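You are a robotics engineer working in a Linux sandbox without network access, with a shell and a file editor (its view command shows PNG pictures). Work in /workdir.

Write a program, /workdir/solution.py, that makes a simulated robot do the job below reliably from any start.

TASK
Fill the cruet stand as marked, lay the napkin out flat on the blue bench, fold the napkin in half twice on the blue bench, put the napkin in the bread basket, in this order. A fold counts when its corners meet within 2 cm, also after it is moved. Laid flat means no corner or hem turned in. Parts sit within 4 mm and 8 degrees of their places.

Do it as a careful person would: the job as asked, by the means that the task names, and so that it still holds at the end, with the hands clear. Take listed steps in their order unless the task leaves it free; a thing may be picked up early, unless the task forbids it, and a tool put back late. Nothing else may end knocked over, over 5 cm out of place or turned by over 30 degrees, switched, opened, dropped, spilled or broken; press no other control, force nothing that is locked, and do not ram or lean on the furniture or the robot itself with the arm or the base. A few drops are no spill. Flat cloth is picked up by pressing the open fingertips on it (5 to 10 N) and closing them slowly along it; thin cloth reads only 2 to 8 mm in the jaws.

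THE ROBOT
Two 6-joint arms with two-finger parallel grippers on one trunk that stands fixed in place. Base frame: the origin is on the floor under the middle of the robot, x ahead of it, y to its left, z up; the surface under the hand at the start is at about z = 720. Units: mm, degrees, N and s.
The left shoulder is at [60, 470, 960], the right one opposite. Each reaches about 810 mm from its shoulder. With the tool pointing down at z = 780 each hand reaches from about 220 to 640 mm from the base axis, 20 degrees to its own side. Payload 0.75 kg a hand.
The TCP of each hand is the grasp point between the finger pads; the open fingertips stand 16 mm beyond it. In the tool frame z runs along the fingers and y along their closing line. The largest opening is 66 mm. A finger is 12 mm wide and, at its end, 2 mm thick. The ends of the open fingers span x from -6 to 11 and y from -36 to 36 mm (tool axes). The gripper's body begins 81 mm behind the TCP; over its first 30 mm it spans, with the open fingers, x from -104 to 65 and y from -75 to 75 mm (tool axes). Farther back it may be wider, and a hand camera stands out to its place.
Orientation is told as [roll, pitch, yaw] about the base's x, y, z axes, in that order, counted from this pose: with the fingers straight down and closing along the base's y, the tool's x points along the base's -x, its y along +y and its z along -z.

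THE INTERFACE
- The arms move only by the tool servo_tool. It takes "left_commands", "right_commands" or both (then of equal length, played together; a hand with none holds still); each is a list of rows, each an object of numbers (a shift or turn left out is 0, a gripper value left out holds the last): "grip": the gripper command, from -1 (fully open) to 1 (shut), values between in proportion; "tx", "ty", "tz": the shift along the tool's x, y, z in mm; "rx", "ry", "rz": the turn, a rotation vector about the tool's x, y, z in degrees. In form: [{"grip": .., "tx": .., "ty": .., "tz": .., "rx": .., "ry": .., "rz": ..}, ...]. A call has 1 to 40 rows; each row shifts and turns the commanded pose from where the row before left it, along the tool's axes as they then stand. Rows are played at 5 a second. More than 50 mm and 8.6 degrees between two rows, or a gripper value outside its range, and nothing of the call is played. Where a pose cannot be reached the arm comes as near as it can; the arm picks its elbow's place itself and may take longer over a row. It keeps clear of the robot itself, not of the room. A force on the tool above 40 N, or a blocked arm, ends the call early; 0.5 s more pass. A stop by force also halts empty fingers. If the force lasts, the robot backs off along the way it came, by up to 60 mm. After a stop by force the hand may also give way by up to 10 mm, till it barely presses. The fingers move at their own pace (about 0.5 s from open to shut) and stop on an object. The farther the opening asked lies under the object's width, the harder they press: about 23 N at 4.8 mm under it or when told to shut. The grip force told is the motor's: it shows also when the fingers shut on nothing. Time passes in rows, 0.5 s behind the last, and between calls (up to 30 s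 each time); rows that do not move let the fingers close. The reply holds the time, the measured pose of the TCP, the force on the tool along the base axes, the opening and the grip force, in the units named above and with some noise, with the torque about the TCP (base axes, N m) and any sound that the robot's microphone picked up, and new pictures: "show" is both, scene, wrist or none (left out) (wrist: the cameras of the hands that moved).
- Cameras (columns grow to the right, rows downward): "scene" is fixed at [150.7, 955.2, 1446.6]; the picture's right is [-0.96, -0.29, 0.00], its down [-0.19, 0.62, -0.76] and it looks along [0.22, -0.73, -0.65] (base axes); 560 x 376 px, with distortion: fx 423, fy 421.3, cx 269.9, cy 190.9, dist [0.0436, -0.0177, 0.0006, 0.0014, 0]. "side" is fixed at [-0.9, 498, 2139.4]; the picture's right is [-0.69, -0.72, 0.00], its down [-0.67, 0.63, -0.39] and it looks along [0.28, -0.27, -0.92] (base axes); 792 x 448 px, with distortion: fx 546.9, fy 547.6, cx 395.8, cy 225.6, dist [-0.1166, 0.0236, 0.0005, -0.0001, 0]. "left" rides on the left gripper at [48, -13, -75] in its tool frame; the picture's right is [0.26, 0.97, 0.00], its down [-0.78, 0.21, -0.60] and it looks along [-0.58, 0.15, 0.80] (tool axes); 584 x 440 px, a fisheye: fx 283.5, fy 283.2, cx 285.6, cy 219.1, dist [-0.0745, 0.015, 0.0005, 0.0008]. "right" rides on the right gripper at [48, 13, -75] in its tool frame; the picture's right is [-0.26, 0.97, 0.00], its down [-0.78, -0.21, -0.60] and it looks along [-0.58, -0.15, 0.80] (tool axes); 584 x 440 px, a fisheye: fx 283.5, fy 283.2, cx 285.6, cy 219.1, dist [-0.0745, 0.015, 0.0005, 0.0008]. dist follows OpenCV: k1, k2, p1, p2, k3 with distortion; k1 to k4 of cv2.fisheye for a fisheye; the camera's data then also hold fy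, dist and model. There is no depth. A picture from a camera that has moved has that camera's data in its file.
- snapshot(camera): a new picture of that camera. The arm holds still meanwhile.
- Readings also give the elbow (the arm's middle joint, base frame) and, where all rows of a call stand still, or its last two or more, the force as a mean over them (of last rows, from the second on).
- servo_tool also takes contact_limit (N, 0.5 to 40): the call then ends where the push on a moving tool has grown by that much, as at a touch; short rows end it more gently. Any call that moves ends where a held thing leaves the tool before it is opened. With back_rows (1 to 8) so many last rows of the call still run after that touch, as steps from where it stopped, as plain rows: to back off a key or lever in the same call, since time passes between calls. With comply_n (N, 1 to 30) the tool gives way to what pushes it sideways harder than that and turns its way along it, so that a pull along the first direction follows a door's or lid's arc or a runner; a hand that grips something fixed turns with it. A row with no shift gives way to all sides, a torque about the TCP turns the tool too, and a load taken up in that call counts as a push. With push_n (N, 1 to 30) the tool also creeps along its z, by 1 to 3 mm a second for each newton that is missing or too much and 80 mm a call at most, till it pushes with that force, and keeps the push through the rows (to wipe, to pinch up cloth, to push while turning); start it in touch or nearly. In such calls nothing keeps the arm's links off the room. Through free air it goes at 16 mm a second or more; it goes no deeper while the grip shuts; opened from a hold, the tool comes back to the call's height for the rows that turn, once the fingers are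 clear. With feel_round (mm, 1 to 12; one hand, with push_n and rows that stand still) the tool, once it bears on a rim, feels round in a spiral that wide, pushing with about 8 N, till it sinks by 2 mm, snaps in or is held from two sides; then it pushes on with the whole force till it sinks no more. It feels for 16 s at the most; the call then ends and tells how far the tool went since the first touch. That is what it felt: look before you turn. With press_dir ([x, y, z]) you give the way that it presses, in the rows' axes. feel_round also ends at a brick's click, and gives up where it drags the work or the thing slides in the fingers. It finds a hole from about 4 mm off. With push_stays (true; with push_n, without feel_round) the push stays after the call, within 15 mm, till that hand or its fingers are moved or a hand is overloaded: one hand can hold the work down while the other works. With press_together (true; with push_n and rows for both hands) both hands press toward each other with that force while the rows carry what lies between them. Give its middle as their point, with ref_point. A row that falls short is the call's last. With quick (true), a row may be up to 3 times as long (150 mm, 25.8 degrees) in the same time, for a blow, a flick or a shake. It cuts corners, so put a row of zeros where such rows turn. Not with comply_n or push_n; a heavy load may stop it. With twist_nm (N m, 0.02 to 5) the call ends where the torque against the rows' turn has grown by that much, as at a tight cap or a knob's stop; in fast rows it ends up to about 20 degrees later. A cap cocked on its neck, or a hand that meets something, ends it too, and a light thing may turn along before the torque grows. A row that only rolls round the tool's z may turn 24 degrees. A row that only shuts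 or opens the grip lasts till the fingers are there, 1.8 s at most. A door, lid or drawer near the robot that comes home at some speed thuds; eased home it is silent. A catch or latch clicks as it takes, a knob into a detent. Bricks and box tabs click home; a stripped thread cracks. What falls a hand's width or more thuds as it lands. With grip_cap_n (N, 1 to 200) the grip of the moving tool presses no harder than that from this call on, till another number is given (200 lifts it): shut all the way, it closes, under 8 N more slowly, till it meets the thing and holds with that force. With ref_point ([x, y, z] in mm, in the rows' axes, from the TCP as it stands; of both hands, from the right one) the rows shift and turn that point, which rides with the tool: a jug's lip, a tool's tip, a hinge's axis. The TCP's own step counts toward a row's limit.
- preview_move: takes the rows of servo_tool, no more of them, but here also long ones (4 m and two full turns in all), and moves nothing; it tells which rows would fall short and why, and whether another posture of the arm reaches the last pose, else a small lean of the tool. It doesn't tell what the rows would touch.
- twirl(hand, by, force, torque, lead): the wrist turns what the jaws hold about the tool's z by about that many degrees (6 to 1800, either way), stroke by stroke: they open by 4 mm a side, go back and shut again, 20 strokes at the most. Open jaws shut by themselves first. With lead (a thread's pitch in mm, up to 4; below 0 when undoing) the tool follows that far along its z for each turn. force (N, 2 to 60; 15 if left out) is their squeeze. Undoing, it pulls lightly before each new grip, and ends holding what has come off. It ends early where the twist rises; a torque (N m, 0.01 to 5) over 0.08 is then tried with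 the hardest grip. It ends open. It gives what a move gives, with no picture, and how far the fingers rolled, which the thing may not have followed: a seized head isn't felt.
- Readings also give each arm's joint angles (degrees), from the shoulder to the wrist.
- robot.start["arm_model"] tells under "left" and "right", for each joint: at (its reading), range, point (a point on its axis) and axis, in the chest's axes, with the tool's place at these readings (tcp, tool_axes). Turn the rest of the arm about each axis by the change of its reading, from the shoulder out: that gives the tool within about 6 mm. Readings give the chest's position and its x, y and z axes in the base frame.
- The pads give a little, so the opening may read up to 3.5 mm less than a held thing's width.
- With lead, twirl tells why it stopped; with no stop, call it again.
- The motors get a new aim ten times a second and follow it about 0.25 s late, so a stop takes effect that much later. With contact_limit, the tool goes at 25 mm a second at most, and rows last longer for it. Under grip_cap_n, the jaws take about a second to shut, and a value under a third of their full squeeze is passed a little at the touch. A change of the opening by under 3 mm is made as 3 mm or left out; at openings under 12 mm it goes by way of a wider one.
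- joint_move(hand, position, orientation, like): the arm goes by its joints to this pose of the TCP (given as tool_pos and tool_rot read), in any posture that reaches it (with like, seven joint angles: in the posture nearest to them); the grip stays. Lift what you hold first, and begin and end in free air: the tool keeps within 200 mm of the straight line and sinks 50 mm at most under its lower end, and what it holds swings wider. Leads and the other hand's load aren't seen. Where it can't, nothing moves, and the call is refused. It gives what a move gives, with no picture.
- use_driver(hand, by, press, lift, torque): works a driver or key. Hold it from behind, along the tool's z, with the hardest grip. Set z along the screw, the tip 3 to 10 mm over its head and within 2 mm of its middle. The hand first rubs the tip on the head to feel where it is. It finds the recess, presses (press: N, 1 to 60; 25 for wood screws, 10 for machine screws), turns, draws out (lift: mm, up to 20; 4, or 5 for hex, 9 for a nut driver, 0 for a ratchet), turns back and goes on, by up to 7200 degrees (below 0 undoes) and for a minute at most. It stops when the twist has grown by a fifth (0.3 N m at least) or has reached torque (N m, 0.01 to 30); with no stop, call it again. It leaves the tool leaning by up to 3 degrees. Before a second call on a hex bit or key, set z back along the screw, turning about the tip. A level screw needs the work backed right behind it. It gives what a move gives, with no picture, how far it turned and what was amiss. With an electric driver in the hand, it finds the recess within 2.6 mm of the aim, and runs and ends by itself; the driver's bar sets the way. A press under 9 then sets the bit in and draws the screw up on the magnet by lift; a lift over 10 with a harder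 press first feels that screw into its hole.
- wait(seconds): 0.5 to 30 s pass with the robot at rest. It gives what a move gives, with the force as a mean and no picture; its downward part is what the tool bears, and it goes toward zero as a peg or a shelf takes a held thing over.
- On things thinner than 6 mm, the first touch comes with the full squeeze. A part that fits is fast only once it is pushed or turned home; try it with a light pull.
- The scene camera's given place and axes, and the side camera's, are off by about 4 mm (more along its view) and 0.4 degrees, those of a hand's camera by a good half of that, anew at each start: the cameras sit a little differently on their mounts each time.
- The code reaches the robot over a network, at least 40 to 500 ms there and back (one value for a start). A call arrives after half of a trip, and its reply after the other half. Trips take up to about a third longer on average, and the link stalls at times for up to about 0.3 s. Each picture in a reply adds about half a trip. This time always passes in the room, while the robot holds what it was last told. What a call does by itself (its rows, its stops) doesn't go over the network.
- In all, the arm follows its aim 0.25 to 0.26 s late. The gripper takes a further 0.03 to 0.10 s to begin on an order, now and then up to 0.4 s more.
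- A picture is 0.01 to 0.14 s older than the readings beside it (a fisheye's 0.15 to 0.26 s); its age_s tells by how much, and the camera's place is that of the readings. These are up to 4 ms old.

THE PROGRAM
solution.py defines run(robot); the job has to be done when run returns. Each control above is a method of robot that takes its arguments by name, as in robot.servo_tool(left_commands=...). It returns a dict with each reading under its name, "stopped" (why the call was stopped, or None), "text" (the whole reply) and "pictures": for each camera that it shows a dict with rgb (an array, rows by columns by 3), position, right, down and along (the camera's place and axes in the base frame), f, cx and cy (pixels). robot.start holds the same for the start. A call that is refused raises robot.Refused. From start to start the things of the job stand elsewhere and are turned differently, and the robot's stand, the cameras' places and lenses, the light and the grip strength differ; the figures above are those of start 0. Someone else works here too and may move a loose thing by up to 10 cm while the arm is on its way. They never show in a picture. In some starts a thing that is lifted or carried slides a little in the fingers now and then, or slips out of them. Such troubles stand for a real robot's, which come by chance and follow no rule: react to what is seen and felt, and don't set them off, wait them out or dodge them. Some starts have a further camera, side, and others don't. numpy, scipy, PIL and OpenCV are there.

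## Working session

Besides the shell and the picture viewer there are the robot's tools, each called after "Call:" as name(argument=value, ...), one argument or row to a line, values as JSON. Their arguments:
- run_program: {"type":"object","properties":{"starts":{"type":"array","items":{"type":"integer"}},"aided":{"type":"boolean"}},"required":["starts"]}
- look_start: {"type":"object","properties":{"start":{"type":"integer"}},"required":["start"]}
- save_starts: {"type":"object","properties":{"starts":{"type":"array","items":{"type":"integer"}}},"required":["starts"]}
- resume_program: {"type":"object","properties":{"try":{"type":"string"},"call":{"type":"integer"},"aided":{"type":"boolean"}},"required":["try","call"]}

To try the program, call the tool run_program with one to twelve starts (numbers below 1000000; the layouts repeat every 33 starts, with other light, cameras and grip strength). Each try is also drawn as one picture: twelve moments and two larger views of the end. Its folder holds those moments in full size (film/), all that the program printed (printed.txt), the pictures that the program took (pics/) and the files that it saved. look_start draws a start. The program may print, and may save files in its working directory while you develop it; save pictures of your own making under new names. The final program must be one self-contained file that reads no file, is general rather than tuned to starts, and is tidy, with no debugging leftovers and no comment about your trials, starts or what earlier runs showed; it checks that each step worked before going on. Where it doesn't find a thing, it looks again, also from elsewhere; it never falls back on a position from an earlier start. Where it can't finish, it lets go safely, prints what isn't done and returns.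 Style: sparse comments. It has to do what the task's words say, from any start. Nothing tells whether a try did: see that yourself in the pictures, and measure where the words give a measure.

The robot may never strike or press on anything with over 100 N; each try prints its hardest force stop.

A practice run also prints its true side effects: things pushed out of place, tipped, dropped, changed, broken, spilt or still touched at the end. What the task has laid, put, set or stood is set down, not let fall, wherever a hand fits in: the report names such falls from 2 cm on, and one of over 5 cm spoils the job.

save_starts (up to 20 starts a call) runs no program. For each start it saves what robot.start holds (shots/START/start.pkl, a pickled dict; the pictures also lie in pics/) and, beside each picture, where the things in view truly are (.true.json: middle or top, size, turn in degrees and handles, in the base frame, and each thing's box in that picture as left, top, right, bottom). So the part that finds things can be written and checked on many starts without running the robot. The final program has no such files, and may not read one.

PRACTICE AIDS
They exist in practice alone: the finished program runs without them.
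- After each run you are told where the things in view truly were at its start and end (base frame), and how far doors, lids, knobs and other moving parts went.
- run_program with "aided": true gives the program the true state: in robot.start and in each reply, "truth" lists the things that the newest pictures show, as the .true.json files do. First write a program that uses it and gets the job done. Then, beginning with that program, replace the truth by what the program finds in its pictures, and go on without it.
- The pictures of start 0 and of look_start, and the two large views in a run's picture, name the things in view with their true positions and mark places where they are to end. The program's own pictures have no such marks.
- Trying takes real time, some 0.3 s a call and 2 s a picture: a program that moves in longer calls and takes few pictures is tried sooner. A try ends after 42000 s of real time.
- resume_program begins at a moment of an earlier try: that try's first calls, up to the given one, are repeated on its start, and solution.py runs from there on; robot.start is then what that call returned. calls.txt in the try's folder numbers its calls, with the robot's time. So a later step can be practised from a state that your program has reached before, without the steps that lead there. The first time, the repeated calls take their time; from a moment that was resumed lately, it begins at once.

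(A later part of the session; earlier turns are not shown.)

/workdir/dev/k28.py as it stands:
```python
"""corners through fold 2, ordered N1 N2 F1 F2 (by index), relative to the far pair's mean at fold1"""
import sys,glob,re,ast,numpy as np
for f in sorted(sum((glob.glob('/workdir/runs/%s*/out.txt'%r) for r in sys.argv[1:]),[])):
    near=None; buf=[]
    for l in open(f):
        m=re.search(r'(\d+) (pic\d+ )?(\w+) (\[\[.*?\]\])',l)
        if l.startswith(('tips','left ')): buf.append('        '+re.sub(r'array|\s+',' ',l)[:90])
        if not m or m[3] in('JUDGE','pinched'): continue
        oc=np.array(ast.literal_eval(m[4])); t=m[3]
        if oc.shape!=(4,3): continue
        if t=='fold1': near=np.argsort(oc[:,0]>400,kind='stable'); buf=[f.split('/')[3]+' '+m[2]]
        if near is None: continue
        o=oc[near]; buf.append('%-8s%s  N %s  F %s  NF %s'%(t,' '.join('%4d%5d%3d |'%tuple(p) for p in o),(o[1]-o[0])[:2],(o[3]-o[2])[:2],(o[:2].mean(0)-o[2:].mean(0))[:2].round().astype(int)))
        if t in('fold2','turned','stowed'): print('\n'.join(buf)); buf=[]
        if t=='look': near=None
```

```bash
cd /workdir/dev; cat k12.py; grep -v "^plan\|^check\|^aim\|well\|^off\|^down\|^slide\|^place\|hover\|start \[\|laid\|landed\|^lags\|^span" ../runs/151_start70/out.txt | sed -n '/SEATED/,$p' | cut -c1-170 | head -150
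```

```text
"""tip heights through the flatten sequence; * = pinched in the step before, u = unfurled"""
import sys,glob,re,ast,numpy as np
for f in sorted(sum((glob.glob('/workdir/runs/%s_*/out.txt'%r) for r in sys.argv[1:]),[])):
    rows=[[],[],[],[],[]]; oc=None; mark=['']*4; step=''
    for l in open(f):
        l=re.sub(r'^\[\[?.*\] (?=[a-z])','',l) if l.startswith('[') else l
        m=re.match(r' *(\d+) pic(\d+) (look|fold1) (\[\[.*?\]\]) ([\d.]+)',l)
        if m:
            oc=np.array(ast.literal_eval(m[4]),float); op=float(m[5])
            rows[4].append(('|F' if m[3]=='fold1' else step+'%d'%(100*op)))
            for k in range(4):
                d=np.linalg.norm(oc[k]-oc[[k-1,(k+1)%4]],axis=1); short=330-d.max()
                rows[k].append(mark[k]+('%d'%oc[k,2]+('-%d'%short if short>9 else '') if op>.68 else '%d'%oc[k,2] if m[3]=='fold1' else ''))
            mark=['']*4; step=''
        elif oc is not None and l.startswith(('spread','trail [','unfurl')):
            pts=[p for p,_ in ast.literal_eval(re.search(r'\[\(.*\)\]',l)[0])] if l[0]=='s' else [list(map(float,re.search(r'\[(.*?)\]',l)[1].split()))]
            for p in pts:
                d=np.linalg.norm(oc[:,:2]-p,axis=1); k=d.argmin()
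                if l[0]=='u': mark[k]='u'
                elif d[k]<45: mark[k]='*' if d[k]<12 else '+'
            step='F' if 'FLIP' in l else l[0].upper()
        elif l.startswith('smooth'): step='s'
    print(f.split('/')[3]); w=[max(len(r[i]) for r in rows)+1 for i in range(len(rows[4]))]
    for r in rows[::-1]: print(''.join(c.rjust(n) for c,n in zip(r,w)))
SEATED oil 1 z728 t0 | vin 1 z728 t0 | too 1 z728 t0 | sal 2 z728 t0 | pep 1 z728 t0
draw 11.5 [  84.  -112.8]
 385 pic0 look [[251, 104, 6], [348, 11, 2], [306, 174, 34], [267, 210, 1]] 0.19 top 59 gaps [92, 62]
   seen 0.185 [131. 184. 100. 174.]  [ 8. 18.  9.  5.] [17. 13.] [15, 37, 16, 24] 
trail [349.  11.] 0.27 right 0 45.0
pinch [(3.1, array([327.3,  66.3, 727.6]))]
 430 pic1 look [[419, -109, 1], [483, -174, 1], [544, -107, 11], [438, -88, 5]] 0.25 top 40 gaps [90, 91, 28, 97]
   seen 0.256 [192. 142. 187. 158.]  [18. 18. 12. 13.] [15. 16.] [20, 27, 16, 40] 
trail [608. -89.] 0.36 right 0 45.0
pinch [(1.9, array([ 578.8, -138.6,  723.6]))]
 484 pic2 look [[341, 98, 1], [476, 25, 1], [583, -178, 4], [468, -38, 2]] 0.42 top 27 gaps [63]
   seen 0.424 [205. 347.  92. 429.]  [15. 20. 96. 21.] [77. 17.] [26, 36, 37, 35] 
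spread [([507.0, 48.0], 0.57), ([602.0, -208.0], 0.39)] 1  45.0
pinch [(2.2, array([480.1,   0.5, 724.9])), (2.2, array([ 542.7, -191.6,  727.4]))]
 543 pic3 look [[323, 178, 1], [607, 130, 1], [633, -174, 10], [303, -154, 1]] 0.96 top 14 shear -7.0 309 318
   seen 0.990 [323. 338. 328. 326.] -1.1 [ 7.  0. 18.  1.] [13.  9.] [14, 14, 26, 10] 
unfurl [629. 147.] 27 left -24 15
 566 pic4 look [[323, 178, 1], [610, 128, 1], [633, -174, 10], [303, -154, 1]] 0.96 top 13 shear -6.9 310 317
   seen 0.990 [325. 339. 327. 324.] -1.6 [ 6.  1. 21.  2.] [14.  9.] [14, 15, 30, 10] 
spread [([324.0, 176.0], 0.81), ([304.0, -153.0], 0.75)] 1 FLIP 45.0
pinch [(1.6, array([363.3, 130. , 723.2])), (1.9, array([ 353.3, -117. ,  724. ]))]
 619 pic5 look [[466, 178, 5], [254, 109, 22], [274, -206, 2], [478, -153, 10]] 0.79 top 22 gaps []
   seen 0.821 [280. 332. 260. 337.]  [ 6.  5.  1. 16.] [13.  8.] [19, 12, 11, 24] 
spread [([246.0, 123.0], 0.54), ([276.0, -204.0], 0.64)] -1  45.0
pinch [(1.9, array([287.4,  80.6, 724. ])), (1.9, array([ 317.6, -155.9,  722.4]))]
 676 pic6 look [[538, 218, 1], [237, 174, 17], [243, -145, 1], [566, -110, 1]] 0.96 top 17 shear -4.0 315 324
   seen 1.008 [337. 339. 321. 330.] 0.9 [ 5.  2.  4. 16.] [13.  7.] [17, 14, 14, 17] 
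smooth 1.0 35 3
 694 pic7 look [[576, 221, 1], [272, 181, 17], [268, -135, 1], [599, -107, 1]] 0.97 top 17 shear -4.2 319 322
   seen 1.002 [331. 333. 327. 333.] 1.1 [ 6.  3.  5. 13.] [14.  5.] [17, 14, 15, 15] 
pic8 near
curl [573.1 218.7] 0.7
pic9 near
curl [258.3 190.1] 15.4
spread [([270.0, -137.0], 0.75), ([601.0, -106.0], 0.8)] -1  45.0
pinch [(1.6, array([310.3, -92.4, 725.4])), (2.2, array([555. , -71. , 725.6]))]
 762 pic10 look [[566, -146, 1], [537, 155, 17], [237, 168, 1], [235, -161, 3]] 0.94 top 17 shear -2.5 315 316
   seen 0.982 [309. 340. 333. 328.] -0.7 [ 5.  2. 15.  6.] [13.  7.] [14, 13, 14, 16] 
smooth 1.0 35 4
 783 pic11 look [[604, -143, 1], [571, 160, 17], [252, 164, 1], [271, -160, 3]] 0.97 top 17 shear -3.8 315 326
   seen 1.008 [327. 334. 332. 333.] -0.2 [ 4.  2. 16.  5.] [13.  6.] [14, 13, 18, 16] 
smooth -1.0 26 1
 803 pic12 look [[581, -157, 1], [563, 147, 17], [243, 168, 1], [247, -158, 3]] 0.97 top 17 shear -3.9 315 327
   seen 1.016 [332. 334. 333. 333.] -0.2 [ 3.  2. 17.  6.] [13.  5.] [13, 12, 17, 14] 
smooth 1.0 35 2
 823 pic13 look [[619, -158, 1], [598, 147, 17], [280, 166, 1], [285, -158, 3]] 0.97 top 17 shear -4.2 315 326
   seen 1.008 [326. 332. 334. 334.] -0.4 [ 3.  3. 16.  6.] [13.  7.] [14, 14, 14, 13] 
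spread [([287.0, -160.0], 0.81), ([620.0, -158.0], 0.83)] -1  45.0
pinch [(2.5, array([ 323.7, -113.1,  725.7])), (1.9, array([ 574.2, -115.3,  724.7]))]
 878 pic14 look [[225, -170, 4], [516, -170, 17], [567, 146, 1], [247, 160, 2]] 0.94 top 17 shear -5.0 306 325
   seen 0.991 [327. 336. 322. 330.] 1.0 [ 1. 16.  5.  9.] [14.  9.] [16, 16, 17, 14] 
smooth 1.0 35 3
 897 pic15 look [[257, -173, 2], [552, -171, 17], [603, 144, 1], [276, 154, 2]] 0.96 top 17 shear -5.3 311 323
   seen 0.994 [331. 331. 326. 330.] 1.3 [ 3. 16.  5.  8.] [12.  7.] [17, 19, 19, 13] 
smooth -1.0 27 2
 915 pic16 look [[234, -171, 4], [528, -170, 17], [579, 146, 1], [250, 159, 2]] 0.96 top 17 shear -4.7 312 325
   seen 1.004 [335. 335. 323. 332.] 0.8 [ 1. 16.  6.  8.] [13.  8.] [17, 19, 19, 14] 
smooth 1.0 35 2
 936 pic17 look [[269, -172, 3], [563, -171, 17], [614, 147, 1], [286, 158, 2]] 0.96 top 17 shear -4.9 311 326
   seen 1.003 [331. 333. 326. 333.] 1.0 [ 4. 16.  4.  7.] [13.  6.] [16, 17, 20, 10] 
spread [([615.0, 146.0], 0.74), ([580.0, -186.0], 0.56)] 1  45.0
pinch [(1.6, array([570.8, 109.4, 724.4])), (1.6, array([ 540.2, -140.7,  724.2]))]
 987 pic18 look [[336, -190, 2], [627, -143, 17], [632, 179, 1], [313, 138, 2]] 0.94 top 17 shear -6.5 308 325
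   seen 0.980 [321. 331. 324. 332.] 2.6 [ 2. 15.  2.  5.] [11.  7.] [10, 20, 20, 15] 
smooth -1.0 35 3
1007 pic19 look [[302, -196, 2], [594, -146, 16], [603, 171, 1], [279, 136, 2]] 0.95 top 16 shear -6.5 311 325
   seen 0.986 [327. 337. 322. 327.] 2.3 [11. 13.  1.  6.] [9. 9.] [22, 20, 19, 12] 
smooth 1.0 34 4
1026 pic20 look [[329, -188, 2], [624, -148, 17], [637, 174, 1], [310, 142, 2]] 0.96 top 17 shear -5.9 313 326
   seen 0.998 [326. 334. 327. 333.] 1.8 [ 1. 15.  2.  5.] [11.  7.] [10, 18, 18, 9] 
pic21 near
curl [310.6 139.4] 5.8
pic22 near
curl [635.2 173.7] 0.1
pic23 near
curl [ 329.9 -189.1] 0.8
pic24 near
curl [ 640.4 -154.9] 16.7
spread [([638.0, 173.0], 0.67), ([308.0, 145.0], 0.69)] -1  45.0
pinch [(1.6, array([598.9, 130.2, 727.5])), (2.2, array([350.9, 103.3, 727.8]))]
1116 pic25 look [[573, -154, 4], [538, 144, 18], [218, 156, 3], [240, -169, 3]] 0.97 top 18 shear -5.2 313 327
   seen 1.014 [334. 338. 331. 327.] -1.6 [ 6.  1. 15.  2.] [12.  5.] [13, 12, 16, 17] 
smooth 1.0 35 4
1135 pic26 look [[609, -154, 4], [572, 146, 17], [249, 152, 3], [275, -168, 3]] 0.97 top 17 shear -5.3 312 329
   seen 1.004 [332. 334. 329. 329.] -1.6 [ 6.  1. 15.  2.] [11.  7.] [14, 12, 22, 17] 
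pic27 near
curl [577.7 161.1] 18.1
spread [([276.0, -171.0], 0.71), ([610.0, -152.0], 0.79)] -1  45.0
pinch [(2.2, array([ 317. , -130.6,  726.4])), (1.2, array([ 561.2, -116.4,  723.2]))]
1200 pic28 look [[233, -170, 1], [536, -151, 17], [564, 169, 5], [242, 157, 3]] 0.97 top 17 shear -5.9 313 324
   seen 1.010 [332. 337. 328. 331.] 1.5 [ 2. 16.  3.  8.] [13.  5.] [16, 19, 14, 15] 
smooth 1.0 35 2
1220 pic29 look [[269, -168, 1], [573, -151, 17], [601, 170, 4], [278, 157, 3]] 0.97 top 17 shear -5.8 314 323
   seen 1.006 [329. 335. 330. 333.] 1.4 [ 4. 16.  2.  7.] [12.  8.] [16, 21, 16, 10] 
smooth -1.0 35 1
1237 pic30 look [[237, -167, 1], [541, -153, 17], [570, 170, 4], [245, 157, 3]] 0.98 top 17 shear -5.6 315 324
   seen 1.013 [335. 332. 329. 335.] 1.3 [ 2. 16.  2.  6.] [12.  5.] [18, 19, 14, 13] 
smooth 1.0 35 0
1258 pic31 look [[274, -168, 1], [577, -151, 17], [608, 169, 4], [285, 161, 3]] 0.97 top 17 shear -5.8 313 325
   seen 1.006 [330. 336. 329. 331.] 1.6 [ 4. 15.  3.  7.] [12.  7.] [17, 24, 18, 11] 
pic32 near
curl [611. 167.] 4.0
pic33 near
curl [285.5 157.5] 4.9
pic34 near
curl [ 592. -159.] 17.8
spread [([610.0, 170.0], 0.69), ([591.0, -160.0], 0.54)] 1  45.0
pinch [(1.9, array([569.8, 126.3, 722.9])), (1.9, array([ 551.2, -112.4,  721.3]))]
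1337 pic35 look [[322, -184, 1], [630, -161, 19], [643, 165, 1], [323, 146, 3]] 0.96 top 19 shear -4.9 315 328
   seen 1.001 [322. 335. 334. 330.] 1.7 [ 1. 11.  2.  6.] [10.  7.] [10, 16, 20, 13] 
pic36 near
curl [324.2 145.1] 5.0
pic37 near
curl [640.6 163.4] -3.4
pic38 near
curl [ 323.8 -186.8] -1.5
pic39 near
curl [ 646.  -167.1] 12.5
midline [-3.3  1.2] [1.4 1.5]
fold (array([425.,  75.]), 0, array([0., 1.]), 60) [(91, 0), (91, 0)]
[1.9, 1.6]
1431 pic40 fold1 [[246, -58, 8], [268, -40, 21], [588, -74, 1], [579, -69, 1]] 0.5 top 21 gaps [31, 10]
   seen 0.512 [329. 163. 348. 167.]  [5. 8. 1. 3.] [5. 4.] [12, 18, 12, 14] [162. 170.]
pic41 near
layers [246.6 -60. ] (np.float32(0.6015743), array([11.3, 23.9]))
pic42 near
layers [586.9 -74. ] (np.float32(0.83874524), array([ 2.1, -2.1]))
JUDGE [[0.0, 0.0], [23.9, 11.3], [2.1, 8.5], [1.2, 0.0]] 26.5
mishap the napkin's corners do not meet
1460 pic43 look [[246, -58, 8], [268, -40, 21], [588, -74, 1], [579, -69, 1]] 0.5 top 21 gaps [31, 10]
   seen 0.511 [329. 163. 347. 167.]  [5. 7. 1. 3.] [5. 5.] [13, 16, 12, 14] 
trail undo 0 
pinch [(1.9, array([556.9, -36.9, 726.6]))]
1504 pic44 look [[378, 138, 1], [399, -95, 1], [595, -246, 1], [451, 21, 2]] 0.45 top 28 gaps []
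   seen 0.460 [159. 206. 231. 458.]  [ 6. 15.  8.  9.] [ 8. 11.] [23, 16, 12, 37] 
spread [([379.0, 137.0], 0.27), ([384.0, -190.0], 0.36)] -1  45.0
pinch [(1.9, array([391.4,  79.8, 722.4])), (1.9, array([ 427.4, -144.2,  726.4]))]
1562 pic45 look [[269, 173, 1], [306, -112, 1], [450, -239, 1], [527, 71, 3]] 0.77 top 18 gaps []
   seen 0.796 [298. 345. 227. 330.]  [ 3.  7. 10.  8.] [12.  9.] [23, 13, 16, 20] 
spread [([527.0, 70.0], 0.48), ([454.0, -240.0], 0.72)] 1  45.0
pinch [(1.9, array([470.9,  43.4, 724.2])), (1.9, array([ 429.4, -185.4,  723.1]))]
1610 pic46 look [[314, 173, 1], [327, -118, 15], [635, -159, 1], [633, 167, 12]] 0.96 top 15 shear -5.9 309 314
   seen 0.990 [330. 321. 325. 340.] -1.7 [19.  9.  0.  6.] [15.  4.] [44, 17, 16, 15] 
unfurl [ 324. -134.] 45 right 0 0
1638 pic47 look [[314, 173, 1], [316, -131, 20], [635, -158, 1], [633, 167, 12]] 0.95 top 20 shear -3.5 315 319
   seen 0.986 [329. 320. 324. 339.] -2.0 [16.  9.  0.  4.] [12.  5.] [16, 17, 14, 16] 
smooth 1.0 15 0
1656 pic48 look [[327, 175, 1], [330, -132, 20], [652, -158, 1], [649, 165, 12]] 0.96 top 20 shear -3.8 315 322
   seen 0.991 [330. 324. 326. 336.] -2.1 [15.  8.  0.  3.] [12.  5.] [16, 19, 14, 14] 
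smooth -1.0 35 6
```

```bash
cd /workdir/dev; python3 k28.py 151_start7[12]; python3 k28.py 147_ | grep -v "^ " | cut -c1-125; python3 k12.py 147 | cut -c1-220
```

```text
151_start71 pic15 
fold1    249  -71  2 |  247  -62  1 |  580  -78  8 |  583  -79  1 |  N [-2  9]  F [ 3 -1]  NF [-334   12]
arched   273  -75  4 |  268  -67  1 |  575  -81  8 |  577  -81  1 |  N [-5  8]  F [2 0]  NF [-306   10]
under    278  -74  5 |  278  -67  3 |  575  -81  8 |  577  -81  1 |  N [0 7]  F [2 0]  NF [-298   10]
slid     255  -65 14 |  256  -60  8 |  575  -81  8 |  577  -81  1 |  N [1 5]  F [2 0]  NF [-320   18]
clamped  252  -66 23 |  253  -63 12 |  575  -81  8 |  577  -81  1 |  N [1 3]  F [2 0]  NF [-324   16]
lifted   263  -69 61 |  264  -67 51 |  575  -81  8 |  577  -81  1 |  N [1 2]  F [2 0]  NF [-312   13]
under    248  -68 26 |  249  -66 15 |  575  -81  8 |  577  -81  1 |  N [1 2]  F [2 0]  NF [-328   14]
clamped  248  -68 26 |  249  -66 14 |  575  -81  8 |  577  -81  1 |  N [1 2]  F [2 0]  NF [-328   14]
under    248  -69 25 |  248  -67 14 |  575  -80  8 |  577  -81  1 |  N [0 2]  F [ 2 -1]  NF [-328   12]
clamped  248  -69 25 |  248  -66 14 |  576  -77  8 |  578  -78  1 |  N [0 3]  F [ 2 -1]  NF [-329   10]
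lifted   276  -65 89 |  276  -62 78 |  568  -79  8 |  571  -80  1 |  N [0 3]  F [ 3 -1]  NF [-294   16]
        left 2.3740367668874427 
over     559  -82 46 |  563  -67 51 |  570  -78  9 |  572  -79  1 |  N [ 4 15]  F [ 2 -1]  NF [-10   4]
        tips [ ([2.1, 2. , 0.4]),  ([1.7, 1.8, 0.3])] 
laid     559  -88 28 |  563  -73 34 |  570  -78  8 |  572  -79  1 |  N [ 4 15]  F [ 2 -1]  NF [-10  -2]
off      570  -82  5 |  569  -75  7 |  572  -80  5 |  572  -79  1 |  N [-1  7]  F [0 1]  NF [-2  1]
off      569  -82  6 |  569  -75  8 |  572  -80  5 |  572  -79  1 |  N [0 7]  F [0 1]  NF [-3  1]
fold2    569  -82  6 |  569  -75  8 |  572  -80  5 |  572  -79  1 |  N [0 7]  F [0 1]  NF [-3  1]
turned   531  -37  6 |  525  -35  7 |  530  -34  5 |  530  -33  1 |  N [-6  2]  F [0 1]  NF [-2 -2]
under    531  -37  5 |  525  -35  7 |  530  -34  5 |  530  -33  1 |  N [-6  2]  F [0 1]  NF [-2 -2]
clamped  531  -37  5 |  525  -35  7 |  530  -34  5 |  530  -33  1 |  N [-6  2]  F [0 1]  NF [-2 -2]
laid     481 -325 11 |  476 -328 13 |  480 -324 10 |  480 -324  7 |  N [-5 -3]  F [0 0]  NF [-2 -2]
stowed   481 -325 11 |  477 -328 13 |  480 -323 10 |  480 -324  7 |  N [-4 -3]  F [ 0 -1]  NF [-1 -3]
stowed   481 -325 11 |  477 -328 13 |  480 -323 10 |  480 -324  7 |  N [-4 -3]  F [ 0 -1]  NF [-1 -3]
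151_start72 pic9 
fold1    254  -63  1 |  260  -62 10 |  586  -79  3 |  587  -77  1 |  N [6 1]  F [1 2]  NF [-330   16]
arched   273  -69  1 |  280  -67 11 |  582  -81  3 |  584  -78  1 |  N [7 2]  F [2 3]  NF [-306   12]
under    281  -67  3 |  279  -61 17 |  582  -81  3 |  584  -78  1 |  N [-2  6]  F [2 3]  NF [-303   16]
slid     268  -63  1 |  263  -55 15 |  582  -81  3 |  584  -78  1 |  N [-5  8]  F [2 3]  NF [-318   20]
clamped  263  -64  4 |  263  -54 19 |  582  -81  3 |  584  -78  1 |  N [ 0 10]  F [2 3]  NF [-320   20]
lifted   279  -69 38 |  275  -58 54 |  582  -81  3 |  584  -78  1 |  N [-4 11]  F [2 3]  NF [-306   16]
under    261  -67  4 |  259  -56 20 |  582  -81  3 |  584  -78  1 |  N [-2 11]  F [2 3]  NF [-323   18]
clamped  261  -67  4 |  259  -56 20 |  582  -81  3 |  584  -78  1 |  N [-2 11]  F [2 3]  NF [-323   18]
lifted   287  -63 66 |  284  -51 80 |  575  -81  3 |  577  -79  1 |  N [-3 12]  F [2 2]  NF [-290   23]
        left 8.698314471140419 
over     567  -55 55 |  563  -67 36 |  577  -80  3 |  578  -78  1 |  N [ -4 -12]  F [1 2]  NF [-12  18]
        tips [ ([ 2.9, -0.4, -2. ]),  ([0.9, 2.3, 0.5])] 
laid     567  -62 39 |  562  -73 18 |  577  -81  5 |  578  -78  1 |  N [ -5 -11]  F [1 3]  NF [-13  12]
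off      574  -70 16 |  577  -60  3 |  578  -81  3 |  579  -78  1 |  N [ 3 10]  F [1 3]  NF [-3 14]
off      574  -69 16 |  577  -60  3 |  577  -81  3 |  579  -78  1 |  N [3 9]  F [2 3]  NF [-2 15]
fold2    574  -69 16 |  577  -60  3 |  577  -81  3 |  579  -78  1 |  N [3 9]  F [2 3]  NF [-2 15]
turned   515  -33 16 |  511  -24  3 |  526  -38  3 |  526  -35  1 |  N [-4  9]  F [0 3]  NF [-13   8]
147_start59 pic9 
fold1    255  -74  1 |  265  -75  3 |  596  -67  1 |  588  -75  5 |  N [10 -1]  F [-8 -8]  NF [-332   -4]
arched   274  -77  1 |  285  -77  2 |  588  -70  1 |  581  -78  5 |  N [11  0]  F [-7 -8]  NF [-305   -3]
under    283  -70  1 |  284  -74  9 |  588  -70  1 |  581  -78  5 |  N [ 1 -4]  F [-7 -8]  NF [-301    2]
slid     256  -73  1 |  266  -71 10 |  588  -70  1 |  581  -78  5 |  N [10  2]  F [-7 -8]  NF [-324    2]
clamped  255  -71 11 |  266  -72 16 |  588  -70  1 |  581  -78  5 |  N [11 -1]  F [-7 -8]  NF [-324    2]
lifted   266  -74 46 |  278  -75 53 |  588  -70  1 |  581  -78  5 |  N [12 -1]  F [-7 -8]  NF [-312    0]
under    248  -71 14 |  260  -76 19 |  588  -70  1 |  580  -78  5 |  N [12 -5]  F [-8 -8]  NF [-330    0]
clamped  247  -72 14 |  259  -76 18 |  588  -70  1 |  580  -78  5 |  N [12 -4]  F [-8 -8]  NF [-331    0]
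lifted   272  -65 76 |  285  -70 81 |  580  -72  1 |  571  -79  5 |  N [13 -5]  F [-9 -7]  NF [-297    8]
over     578  -55 49 |  564  -65 51 |  575  -71  1 |  566  -78  5 |  N [-14 -10]  F [-9 -7]  NF [ 0 14]
laid     573  -60 36 |  559  -72 33 |  576  -71  1 |  567  -78  5 |  N [-14 -12]  F [-9 -7]  NF [-6  8]
off      586  -60  1 |  575  -68  4 |  576  -70  1 |  567  -78  5 |  N [-11  -8]  F [-9 -8]  NF [ 9 10]
off      586  -61  1 |  575  -68  3 |  576  -70  1 |  567  -78  5 |  N [-11  -7]  F [-9 -8]  NF [ 9 10]
fold2    586  -61  1 |  575  -68  3 |  576  -70  1 |  567  -78  5 |  N [-11  -7]  F [-9 -8]  NF [ 9 10]
turned   477   45  1 |  482   30  4 |  487   28  1 |  494   16  5 |  N [  5 -15]  F [  7 -12]  NF [-11  16]
147_start61 pic21 
fold1    251  -80  1 |  268  -73  1 |  575  -79 12 |  587  -72  6 |  N [17  7]  F [12  7]  NF [-322   -1]
arched   278  -85  1 |  291  -75  2 |  575  -79 13 |  587  -72  6 |  N [13 10]  F [12  7]  NF [-296   -4]
under    278  -71 24 |  290  -58 14 |  575  -79 12 |  587  -72  6 |  N [12 13]  F [12  7]  NF [-297   11]
slid     255  -70 22 |  265  -62 13 |  575  -79 12 |  587  -72  6 |  N [10  8]  F [12  7]  NF [-321   10]
clamped  252  -73 17 |  264  -63 10 |  575  -79 12 |  587  -72  6 |  N [12 10]  F [12  7]  NF [-323    8]
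lifted   264  -76 55 |  275  -65 50 |  575  -79 12 |  587  -72  6 |  N [11 11]  F [12  7]  NF [-312    5]
under    247  -74 22 |  259  -64 13 |  575  -79 12 |  587  -72  6 |  N [12 10]  F [12  7]  NF [-328    6]
clamped  247  -74 22 |  259  -64 12 |  575  -79 12 |  587  -72  6 |  N [12 10]  F [12  7]  NF [-328    6]
under    246  -75 20 |  258  -64 11 |  575  -79 12 |  587  -72  6 |  N [12 11]  F [12  7]  NF [-329    6]
clamped  246  -75 20 |  258  -64 11 |  575  -79 13 |  587  -72  6 |  N [12 11]  F [12  7]  NF [-329    6]
lifted   276  -70 87 |  287  -63 73 |  569  -79 13 |  581  -73  6 |  N [11  7]  F [12  6]  NF [-294   10]
over     565  -72 54 |  557  -56 47 |  565  -77 12 |  577  -72  6 |  N [-8 16]  F [12  5]  NF [-10  10]
laid     566  -78 39 |  558  -62 32 |  566  -78 12 |  577  -73  6 |  N [-8 16]  F [11  5]  NF [-10   6]
off      582  -77  9 |  570  -67  8 |  568  -81  6 |  577  -73  6 |  N [-12  10]  F [9 8]  NF [4 5]
off      582  -77  8 |  570  -67  8 |  568  -81  6 |  577  -73  6 |  N [-12  10]  F [9 8]  NF [4 5]
fold2    582  -77  8 |  570  -67  8 |  568  -81  6 |  577  -73  6 |  N [-12  10]  F [9 8]  NF [4 5]
turned   513   19  7 |  501    7  7 |  508    3  6 |  505   13  5 |  N [-12 -12]  F [-3 10]  NF [0 5]
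under    519   26  7 |  508   15  7 |  515   11  6 |  511   21  5 |  N [-11 -11]  F [-4 10]  NF [0 4]
clamped  519   27  7 |  509   15  7 |  515   11  5 |  512   21  5 |  N [-10 -12]  F [-3 10]  NF [0 5]
turned   520   26  7 |  509   15  7 |  516   10  6 |  512   21  5 |  N [-11 -11]  F [-4 11]  NF [0 5]
under    520   26  7 |  509   15  7 |  516   10  6 |  512   21  5 |  N [-11 -11]  F [-4 11]  NF [0 5]
clamped  519   24  7 |  508   13  7 |  514    8  5 |  511   19  5 |  N [-11 -11]  F [-3 11]  NF [1 5]
turned   518   22  7 |  507   11  7 |  513    6  6 |  510   17  5 |  N [-11 -11]  F [-3 11]  NF [1 5]
under    518   22  7 |  507   11  7 |  513    6  6 |  510   17  5 |  N [-11 -11]  F [-3 11]  NF [1 5]
clamped  518   21  7 |  507   10  7 |  512    5  5 |  510   16  5 |  N [-11 -11]  F [-2 11]  NF [2 5]
laid     457 -280 11 |  458 -296 13 |  460 -300  9 |  452 -290 10 |  N [  1 -16]  F [-8 10]  NF [2 7]
stowed   457 -280 11 |  458 -296 13 |  460 -300  9 |  452 -290 10 |  N [  1 -16]  F [-8 10]  NF [2 7]
stowed   426 -162 11 |  426 -178 13 |  427 -182  9 |  419 -173 10 |  N [  0 -16]  F [-8  9]  NF [3 8]
147_start62 pic22 
fold1    258  -63  1 |  246  -75  1 |  584  -74  1 |  581  -71  4 |  N [-12 -12]  F [-3  3]  NF [-330    4]
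arched   278  -68  1 |  267  -79  1 |  580  -76  1 |  578  -73  4 |  N [-11 -11]  F [-2  3]  NF [-306    1]
under    280  -68  1 |  273  -78  7 |  580  -76  1 |  578  -73  4 |  N [ -7 -10]  F [-2  3]  NF [-302    2]
slid     264  -60 10 |  255  -72 13 |  580  -76  1 |  578  -73  4 |  N [ -9 -12]  F [-2  3]  NF [-320    8]
clamped  264  -66 11 |  253  -77 18 |  580  -76  1 |  578  -73  4 |  N [-11 -11]  F [-2  3]  NF [-320    3]
lifted   277  -66 51 |  266  -77 58 |  580  -76  1 |  578  -73  4 |  N [-11 -11]  F [-2  3]  NF [-308    3]
under    260  -66 14 |  249  -77 22 |  580  -76  1 |  578  -73  4 |  N [-11 -11]  F [-2  3]  NF [-324    3]
clamped  259  -66 14 |  248  -77 22 |  581  -73  1 |  579  -71  4 |  N [-11 -11]  F [-2  2]  NF [-326    0]
lifted   288  -63 76 |  277  -74 83 |  576  -75  1 |  574  -72  4 |  N [-11 -11]  F [-2  3]  NF [-292    5]
over     561  -57 46 |  564  -69 57 |  576  -74  1 |  574  -71  4 |  N [  3 -12]  F [-2  3]  NF [-12  10]
laid     563  -63 30 |  567  -76 40 |  576  -75  1 |  575  -72  4 |  N [  4 -13]  F [-1  3]  NF [-10   4]
off      580  -60  7 |  586  -72  4 |  576  -74  1 |  575  -74  2 |  N [  6 -12]  F [-1  0]  NF [8 8]
off      580  -60  8 |  585  -72  4 |  576  -74  1 |  575  -74  2 |  N [  5 -12]  F [-1  0]  NF [7 8]
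fold2    580  -60  8 |  585  -72  4 |  576  -74  1 |  575  -74  2 |  N [  5 -12]  F [-1  0]  NF [7 8]
turned   490   31  8 |  503   30  4 |  502   24  1 |  501   23  2 |  N [13 -1]  F [-1 -1]  NF [-5  7]
under    490   32  8 |  503   30  4 |  502   24  1 |  501   24  2 |  N [13 -2]  F [-1  0]  NF [-5  7]
clamped  490   32  8 |  503   30  4 |  502   24  1 |  501   24  2 |  N [13 -2]  F [-1  0]  NF [-5  7]
laid     451 -291 14 |  460 -285 11 |  464 -285  7 |  463 -285  8 |  N [9 6]  F [-1  0]  NF [-8 -3]
stowed   451 -291 14 |  460 -285 11 |  464 -285  7 |  463 -285  8 |  N [9 6]  F [-1  0]  NF [-8 -3]
stowed   418 -176 14 |  426 -170 11 |  429 -171  7 |  428 -170  8 |  N [8 6]  F [-1  1]  NF [-6 -2]
147_start63 pic25 
fold1    249  -68  1 |  249  -72  4 |  579  -79  3 |  573  -64  1 |  N [ 0 -4]  F [-6 15]  NF [-327    2]
arched   270  -71  1 |  268  -76  3 |  573  -81  1 |  568  -67  1 |  N [-2 -5]  F [-5 14]  NF [-302    0]
under    272  -68 10 |  268  -73 14 |  573  -81  1 |  568  -67  1 |  N [-4 -5]  F [-5 14]  NF [-300    4]
slid     260  -71  1 |  254  -68 16 |  574  -81  1 |  569  -67  1 |  N [-6  3]  F [-5 14]  NF [-314    4]
clamped  261  -72  8 |  254  -77 21 |  574  -81  1 |  569  -67  1 |  N [-7 -5]  F [-5 14]  NF [-314    0]
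lifted   274  -74 45 |  268  -78 60 |  575  -81  1 |  570  -66  1 |  N [-6 -4]  F [-5 15]  NF [-302   -2]
under    255  -72  9 |  249  -77 24 |  575  -80  1 |  570  -66  1 |  N [-6 -5]  F [-5 14]  NF [-320   -2]
clamped  254  -72  8 |  248  -77 23 |  575  -80  2 |  569  -65  1 |  N [-6 -5]  F [-6 15]  NF [-321   -2]
lifted   282  -71 70 |  276  -75 84 |  574  -80  2 |  569  -65  1 |  N [-6 -4]  F [-5 15]  NF [-292    0]
over     562  -51 50 |  564  -73 50 |  569  -80  2 |  564  -65  1 |  N [  2 -22]  F [-5 15]  NF [-4 10]
laid     560  -59 33 |  559  -80 33 |  569  -81  3 |  564  -66  1 |  N [ -1 -21]  F [-5 15]  NF [-7  4]
off      566  -71 22 |  573  -76  8 |  570  -80  3 |  565  -66  1 |  N [ 7 -5]  F [-5 14]  NF [2 0]
off      566  -71 21 |  573  -77  7 |  570  -81  3 |  565  -66  1 |  N [ 7 -6]  F [-5 15]  NF [2 0]
fold2    566  -71 21 |  573  -77  7 |  570  -81  3 |  565  -66  1 |  N [ 7 -6]  F [-5 15]  NF [2 0]
turned   479   33 15 |  492   32  3 |  495   21  5 |  486   19  1 |  N [13 -1]  F [-9 -2]  NF [-5 12]
under    484   40 14 |  496   39  1 |  498   27  3 |  490   25  1 |  N [12 -1]  F [-8 -2]  NF [-4 14]
clamped  485   40 14 |  496   39  1 |  498   27  3 |  490   25  1 |  N [11 -1]  F [-8 -2]  NF [-4 14]
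turned   487   41 15 |  498   40  2 |  500   29  3 |  492   27  1 |  N [11 -1]  F [-8 -2]  NF [-4 12]
under    492   55 14 |  503   53  2 |  504   42  3 |  496   40  1 |  N [11 -2]  F [-8 -2]  NF [-2 13]
clamped  492   55 14 |  503   54  2 |  504   42  3 |  496   40  1 |  N [11 -1]  F [-8 -2]  NF [-2 14]
turned   493   57 15 |  504   55  2 |  505   44  4 |  496   42  1 |  N [11 -2]  F [-9 -2]  NF [-2 13]
under    500   65 14 |  511   63  2 |  513   51  3 |  505   50  1 |  N [11 -2]  F [-8 -1]  NF [-4 14]
clamped  500   64 15 |  511   63  2 |  513   51  4 |  505   50  1 |  N [11 -1]  F [-8 -1]  NF [-4 13]
laid     439 -275 23 |  444 -269 12 |  448 -273 10 |  443 -276  7 |  N [5 6]  F [-5 -3]  NF [-4  2]
stowed   439 -275 22 |  444 -269 12 |  448 -273 10 |  443 -276  7 |  N [5 6]  F [-5 -3]  NF [-4  2]
stowed   412 -163 22 |  418 -158 12 |  421 -162 10 |  416 -163  7 |  N [6 5]  F [-5 -1]  NF [-4  2]
147_start64 pic18 
fold1    250  -78  1 |  260  -72  2 |  580  -80  1 |  578  -80  6 |  N [10  6]  F [-2  0]  NF [-324    5]
arched   270  -82  7 |  281  -77  1 |  580  -80  1 |  578  -80  6 |  N [11  5]  F [-2  0]  NF [-304    0]
under    275  -81  7 |  289  -73  6 |  580  -80  1 |  578  -80  6 |  N [14  8]  F [-2  0]  NF [-297    3]
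slid     265  -72 16 |  266  -59 12 |  580  -80  1 |  578  -80  6 |  N [ 1 13]  F [-2  0]  NF [-314   14]
clamped  255  -78 13 |  264  -59  7 |  580  -80  1 |  578  -80  6 |  N [ 9 19]  F [-2  0]  NF [-320   12]
lifted   269  -80 53 |  277  -62 47 |  580  -80  1 |  578  -80  6 |  N [ 8 18]  F [-2  0]  NF [-306    9]
under    251  -79 17 |  260  -61 10 |  580  -80  1 |  578  -80  6 |  N [ 9 18]  F [-2  0]  NF [-324   10]
clamped  250  -79 16 |  259  -61  9 |  580  -80  1 |  578  -80  6 |  N [ 9 18]  F [-2  0]  NF [-324   10]
lifted   278  -74 82 |  288  -56 73 |  576  -80  1 |  574  -81  6 |  N [10 18]  F [-2 -1]  NF [-292   16]
over     549  -66 62 |  548  -53 44 |  574  -79  1 |  572  -80  5 |  N [-1 13]  F [-2 -1]  NF [-24  20]
laid     561  -73 46 |  556  -58 30 |  574  -79  1 |  573  -80  5 |  N [-5 15]  F [-1 -1]  NF [-15  14]
off      589  -75  5 |  575  -66  5 |  574  -79  1 |  573  -81  3 |  N [-14   9]  F [-1 -2]  NF [ 8 10]
off      590  -78  4 |  577  -73  5 |  575  -79  1 |  573  -82  2 |  N [-13   5]  F [-2 -3]  NF [10  5]
fold2    590  -78  4 |  577  -73  5 |  575  -79  1 |  573  -82  2 |  N [-13   5]  F [-2 -3]  NF [10  5]
turned   512   25  2 |  503   15  5 |  504    5  1 |  505    3  4 |  N [ -9 -10]  F [ 1 -2]  NF [ 3 16]
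under    512   25  2 |  503   15  5 |  504    5  1 |  505    3  3 |  N [ -9 -10]  F [ 1 -2]  NF [ 3 16]
clamped  512   26  3 |  503   13  5 |  504    6  1 |  506    4  3 |  N [ -9 -13]  F [ 2 -2]  NF [ 2 14]
laid     446 -265 12 |  451 -288 13 |  448 -272  7 |  450 -286  8 |  N [  5 -23]  F [  2 -14]  NF [0 2]
stowed   446 -265 12 |  451 -287 13 |  447 -271  7 |  450 -286  8 |  N [  5 -22]  F [  3 -15]  NF [0 2]
147_start64 pic41 
fold1    252  -60  1 |  251  -70  5 |  578  -80  6 |  584  -76  1 |  N [ -1 -10]  F [6 4]  NF [-330   13]
arched   275  -64  1 |  275  -72 12 |  572  -83  6 |  578  -79  1 |  N [ 0 -8]  F [6 4]  NF [-300   13]
under    280  -64  1 |  282  -72 13 |  572  -83  6 |  578  -79  1 |  N [ 2 -8]  F [6 4]  NF [-294   13]
slid     254  -58  1 |  254  -62 17 |  572  -83  6 |  578  -79  1 |  N [ 0 -4]  F [6 4]  NF [-321   21]
clamped  254  -60  7 |  257  -59 28 |  572  -83  6 |  578  -79  1 |  N [3 1]  F [6 4]  NF [-320   22]
lifted   268  -65 46 |  269  -63 67 |  572  -83  6 |  578  -79  1 |  N [1 2]  F [6 4]  NF [-306   17]
under    248  -62 10 |  251  -63 29 |  572  -83  6 |  578  -79  1 |  N [ 3 -1]  F [6 4]  NF [-326   18]
clamped  248  -62 10 |  251  -63 29 |  572  -83  6 |  578  -79  1 |  N [ 3 -1]  F [6 4]  NF [-326   18]
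lifted   278  -61 73 |  280  -62 91 |  569  -83  6 |  575  -80  1 |  N [ 2 -1]  F [6 3]  NF [-293   20]
over     557  -56 55 |  558  -77 45 |  566  -82  6 |  572  -79  1 |  N [  1 -21]  F [6 3]  NF [-12  14]
laid     558  -66 40 |  562  -81 31 |  564  -83  5 |  571  -80  1 |  N [  4 -15]  F [7 3]  NF [-8  8]
off      574  -71 21 |  569  -79  8 |  565  -82  5 |  571  -80  1 |  N [-5 -8]  F [6 2]  NF [4 6]
off      575  -73 20 |  570  -80  7 |  565  -82  4 |  571  -80  1 |  N [-5 -7]  F [6 2]  NF [4 4]
fold2    575  -73 20 |  570  -80  7 |  565  -82  4 |  571  -80  1 |  N [-5 -7]  F [6 2]  NF [4 4]
turned   489   35  8 |  494   32  1 |  495   17  2 |  495   22  1 |  N [ 5 -3]  F [0 5]  NF [-4 14]
under    489   35  8 |  495   33  1 |  495   17  2 |  495   23  1 |  N [ 6 -2]  F [0 6]  NF [-3 14]
clamped  490   35  8 |  495   33  1 |  495   17  2 |  495   23  1 |  N [ 5 -2]  F [0 6]  NF [-2 14]
turned   489   35  8 |  494   33  1 |  494   17  2 |  494   22  1 |  N [ 5 -2]  F [0 5]  NF [-2 14]
under    489   35  8 |  494   33  1 |  494   17  1 |  494   22  1 |  N [ 5 -2]  F [0 5]  NF [-2 14]
clamped  489   35  8 |  494   33  1 |  494   17  2 |  494   22  1 |  N [ 5 -2]  F [0 5]  NF [-2 14]
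turned   490   35 10 |  494   34  1 |  495   18  3 |  494   23  1 |  N [ 4 -1]  F [-1  5]  NF [-2 14]
under    490   35 10 |  494   34  1 |  495   18  3 |  494   23  1 |  N [ 4 -1]  F [-1  5]  NF [-2 14]
clamped  491   35  9 |  494   34  1 |  495   18  2 |  495   23  1 |  N [ 3 -1]  F [0 5]  NF [-2 14]
turned   490   32  9 |  492   31  1 |  494   15  2 |  493   20  1 |  N [ 2 -1]  F [-1  5]  NF [-2 14]
under    490   33  9 |  493   31  1 |  494   15  2 |  494   20  1 |  N [ 3 -2]  F [0 5]  NF [-2 14]
clamped  490   33  9 |  494   32  1 |  494   16  2 |  494   21  1 |  N [ 4 -1]  F [0 5]  NF [-2 14]
laid     461 -290 20 |  459 -269  7 |  466 -280  7 |  465 -279  7 |  N [-2 21]  F [-1  1]  NF [-6  0]
stowed   461 -289 20 |  459 -269  7 |  466 -280  7 |  465 -279  7 |  N [-2 20]  F [-1  1]  NF [-6  0]
stowed   431 -177 20 |  429 -157  7 |  436 -169  7 |  435 -167  7 |  N [-2 20]  F [-1  2]  NF [-6  1]
147_start65 pic8 
fold1    255  -68  1 |  259  -74  4 |  587  -78  5 |  588  -79  1 |  N [ 4 -6]  F [ 1 -1]  NF [-330    8]
arched   276  -71  1 |  277  -76  5 |  586  -79  5 |  587  -80  1 |  N [ 1 -5]  F [ 1 -1]  NF [-310    6]
under    281  -62  1 |  278  -68 16 |  586  -79  5 |  587  -80  1 |  N [-3 -6]  F [ 1 -1]  NF [-307   14]
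slid     264  -68  5 |  262  -69 18 |  586  -79  5 |  587  -80  1 |  N [-2 -1]  F [ 1 -1]  NF [-324   11]
clamped  267  -69  6 |  267  -71 25 |  586  -79  5 |  587  -80  1 |  N [ 0 -2]  F [ 1 -1]  NF [-320   10]
lifted   283  -73 46 |  279  -72 68 |  587  -78  5 |  587  -80  1 |  N [-4  1]  F [ 0 -2]  NF [-306    6]
under    260  -72 12 |  261  -74 31 |  586  -79  5 |  587  -80  1 |  N [ 1 -2]  F [ 1 -1]  NF [-326    6]
clamped  260  -73 11 |  261  -75 30 |  586  -78  5 |  587  -80  1 |  N [ 1 -2]  F [ 1 -2]  NF [-326    5]
lifted   287  -68 73 |  290  -70 92 |  583  -79  4 |  584  -80  1 |  N [ 3 -2]  F [ 1 -1]  NF [-295   10]
over     565  -54 59 |  567  -74 56 |  584  -77  5 |  584  -79  1 |  N [  2 -20]  F [ 0 -2]  NF [-18  14]
laid     572  -62 41 |  573  -81 38 |  584  -77  5 |  584  -79  1 |  N [  1 -19]  F [ 0 -2]  NF [-12   6]
off      585  -66 17 |  588  -72  2 |  584  -77  2 |  585  -79  1 |  N [ 3 -6]  F [ 1 -2]  NF [2 9]
off      585  -66 17 |  588  -72  2 |  584  -77  2 |  585  -79  1 |  N [ 3 -6]  F [ 1 -2]  NF [2 9]
fold2    585  -66 17 |  588  -72  2 |  584  -77  2 |  585  -79  1 |  N [ 3 -6]  F [ 1 -2]  NF [2 9]
turned   494    2 17 |  500   -1  2 |  502   -8  2 |  504   -9  1 |  N [ 6 -3]  F [ 2 -1]  NF [-6  9]
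under    504   12 17 |  510    9  2 |  511    2  2 |  513    2  1 |  N [ 6 -3]  F [2 0]  NF [-5  8]
clamped  504   13 17 |  510    9  2 |  512    2  2 |  513    2  1 |  N [ 6 -4]  F [1 0]  NF [-6  9]
turned   504   13 17 |  510    9  2 |  512    2  2 |  513    2  1 |  N [ 6 -4]  F [1 0]  NF [-6  9]
under    505   13 17 |  510    9  2 |  512    2  2 |  513    2  1 |  N [ 5 -4]  F [1 0]  NF [-5  9]
clamped  505   13 17 |  510    9  2 |  512    2  2 |  513    2  1 |  N [ 5 -4]  F [1 0]  NF [-5  9]
laid     474 -283 18 |  477 -282  9 |  479 -281  8 |  480 -281  7 |  N [3 1]  F [1 0]  NF [-4 -2]
stowed   474 -282 18 |  477 -282  9 |  479 -281  8 |  480 -281  7 |  N [3 0]  F [1 0]  NF [-4 -1]
147_start59
 19 T30 S67 S96 s96 |F 24 48 S47 S46 T53 S19 T26 T28 T41    S88   U87  s91   F72
             *1   1  5             *   *           +       1-25 u1-26 1-14 11-39
          +   4   1  1                     *               1-63 u1-48 1-38  1-39
              1   1  3                     *           * *10-11 10-11   10    *8
             *2   2  1             *                       1-11  1-11    1    *4
147_start61
 22 T52 T49 S64 S96 s96 s98   S92   U92 s96 s97 |F |F
      *           2   2   2    *5     5   5   4  1  1
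              *   3   4   6 *1-18 u1-22   1   1  6  6
          *   * *10  10  10    10    10  10  10 12 12
                 *2   2   1     2     2   2   2  2  1
147_start62
 17 T26 S54 S63 U63 S53 S60 T32 S46   S79   S81  S91   U92  U92 s96  F79   U79 S96 |F
          *   *   u       *       *  1-22     4   *5     5    5   6   *5     5   1  4
                                    *1-22     8   *1 u1-11 1-11   3   *8     8   1  1
      *               +       *     +1-32 *1-16 1-11  1-11 1-11   1 7-11  6-16  *5  1
              *       *   *          2-32  9-23    2     2   u1   1 6-11 u2-16 +10  1
147_start63
 27 T47  S77 S94 s97   S94 s94 s98 S93 s97  S93 s97 |F
      *  *13  10   9 *1-10   4   4  *1   2 6-10 6-9  1
           1  *3   2     1   1   1   1   1   *1   1  3
           5  *1   1     1   1   1   1   1   *2   2  4
        1-17  11  11 *1-11   1   9  *4   5    4   4  1
147_start64
 19 T26 S41 S96 |F |F |F 25 35 S55 S96 |F
          *  *3  5  6  6            *5  1
              9  1  1  1             2  6
      *       1  1  2  2         +   4  5
             *1  2  1  1            *1  1
147_start65
 17 T43  S83 S95 |F 26 34 S40   S92    U91   s93   U92  F79   U78   S84   U83   S82   U82   S77
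      +   *3   7  1           16-30 u18-20 18-15 18-14 1-26 u1-32  1-20 u1-24 +4-27 u1-23  1-36
           1  *1  5               1      1     1     1   *2     2  2-26  2-27  4-36  4-37  6-41
           3  *2  4              *8      8     9     9   *4     4 32-26 32-27 26-36 26-37 28-41
        1-15   1  1         +    *6      6     6    u4 1-26  1-32 *2-20  2-24  2-27  2-23 *1-36
```

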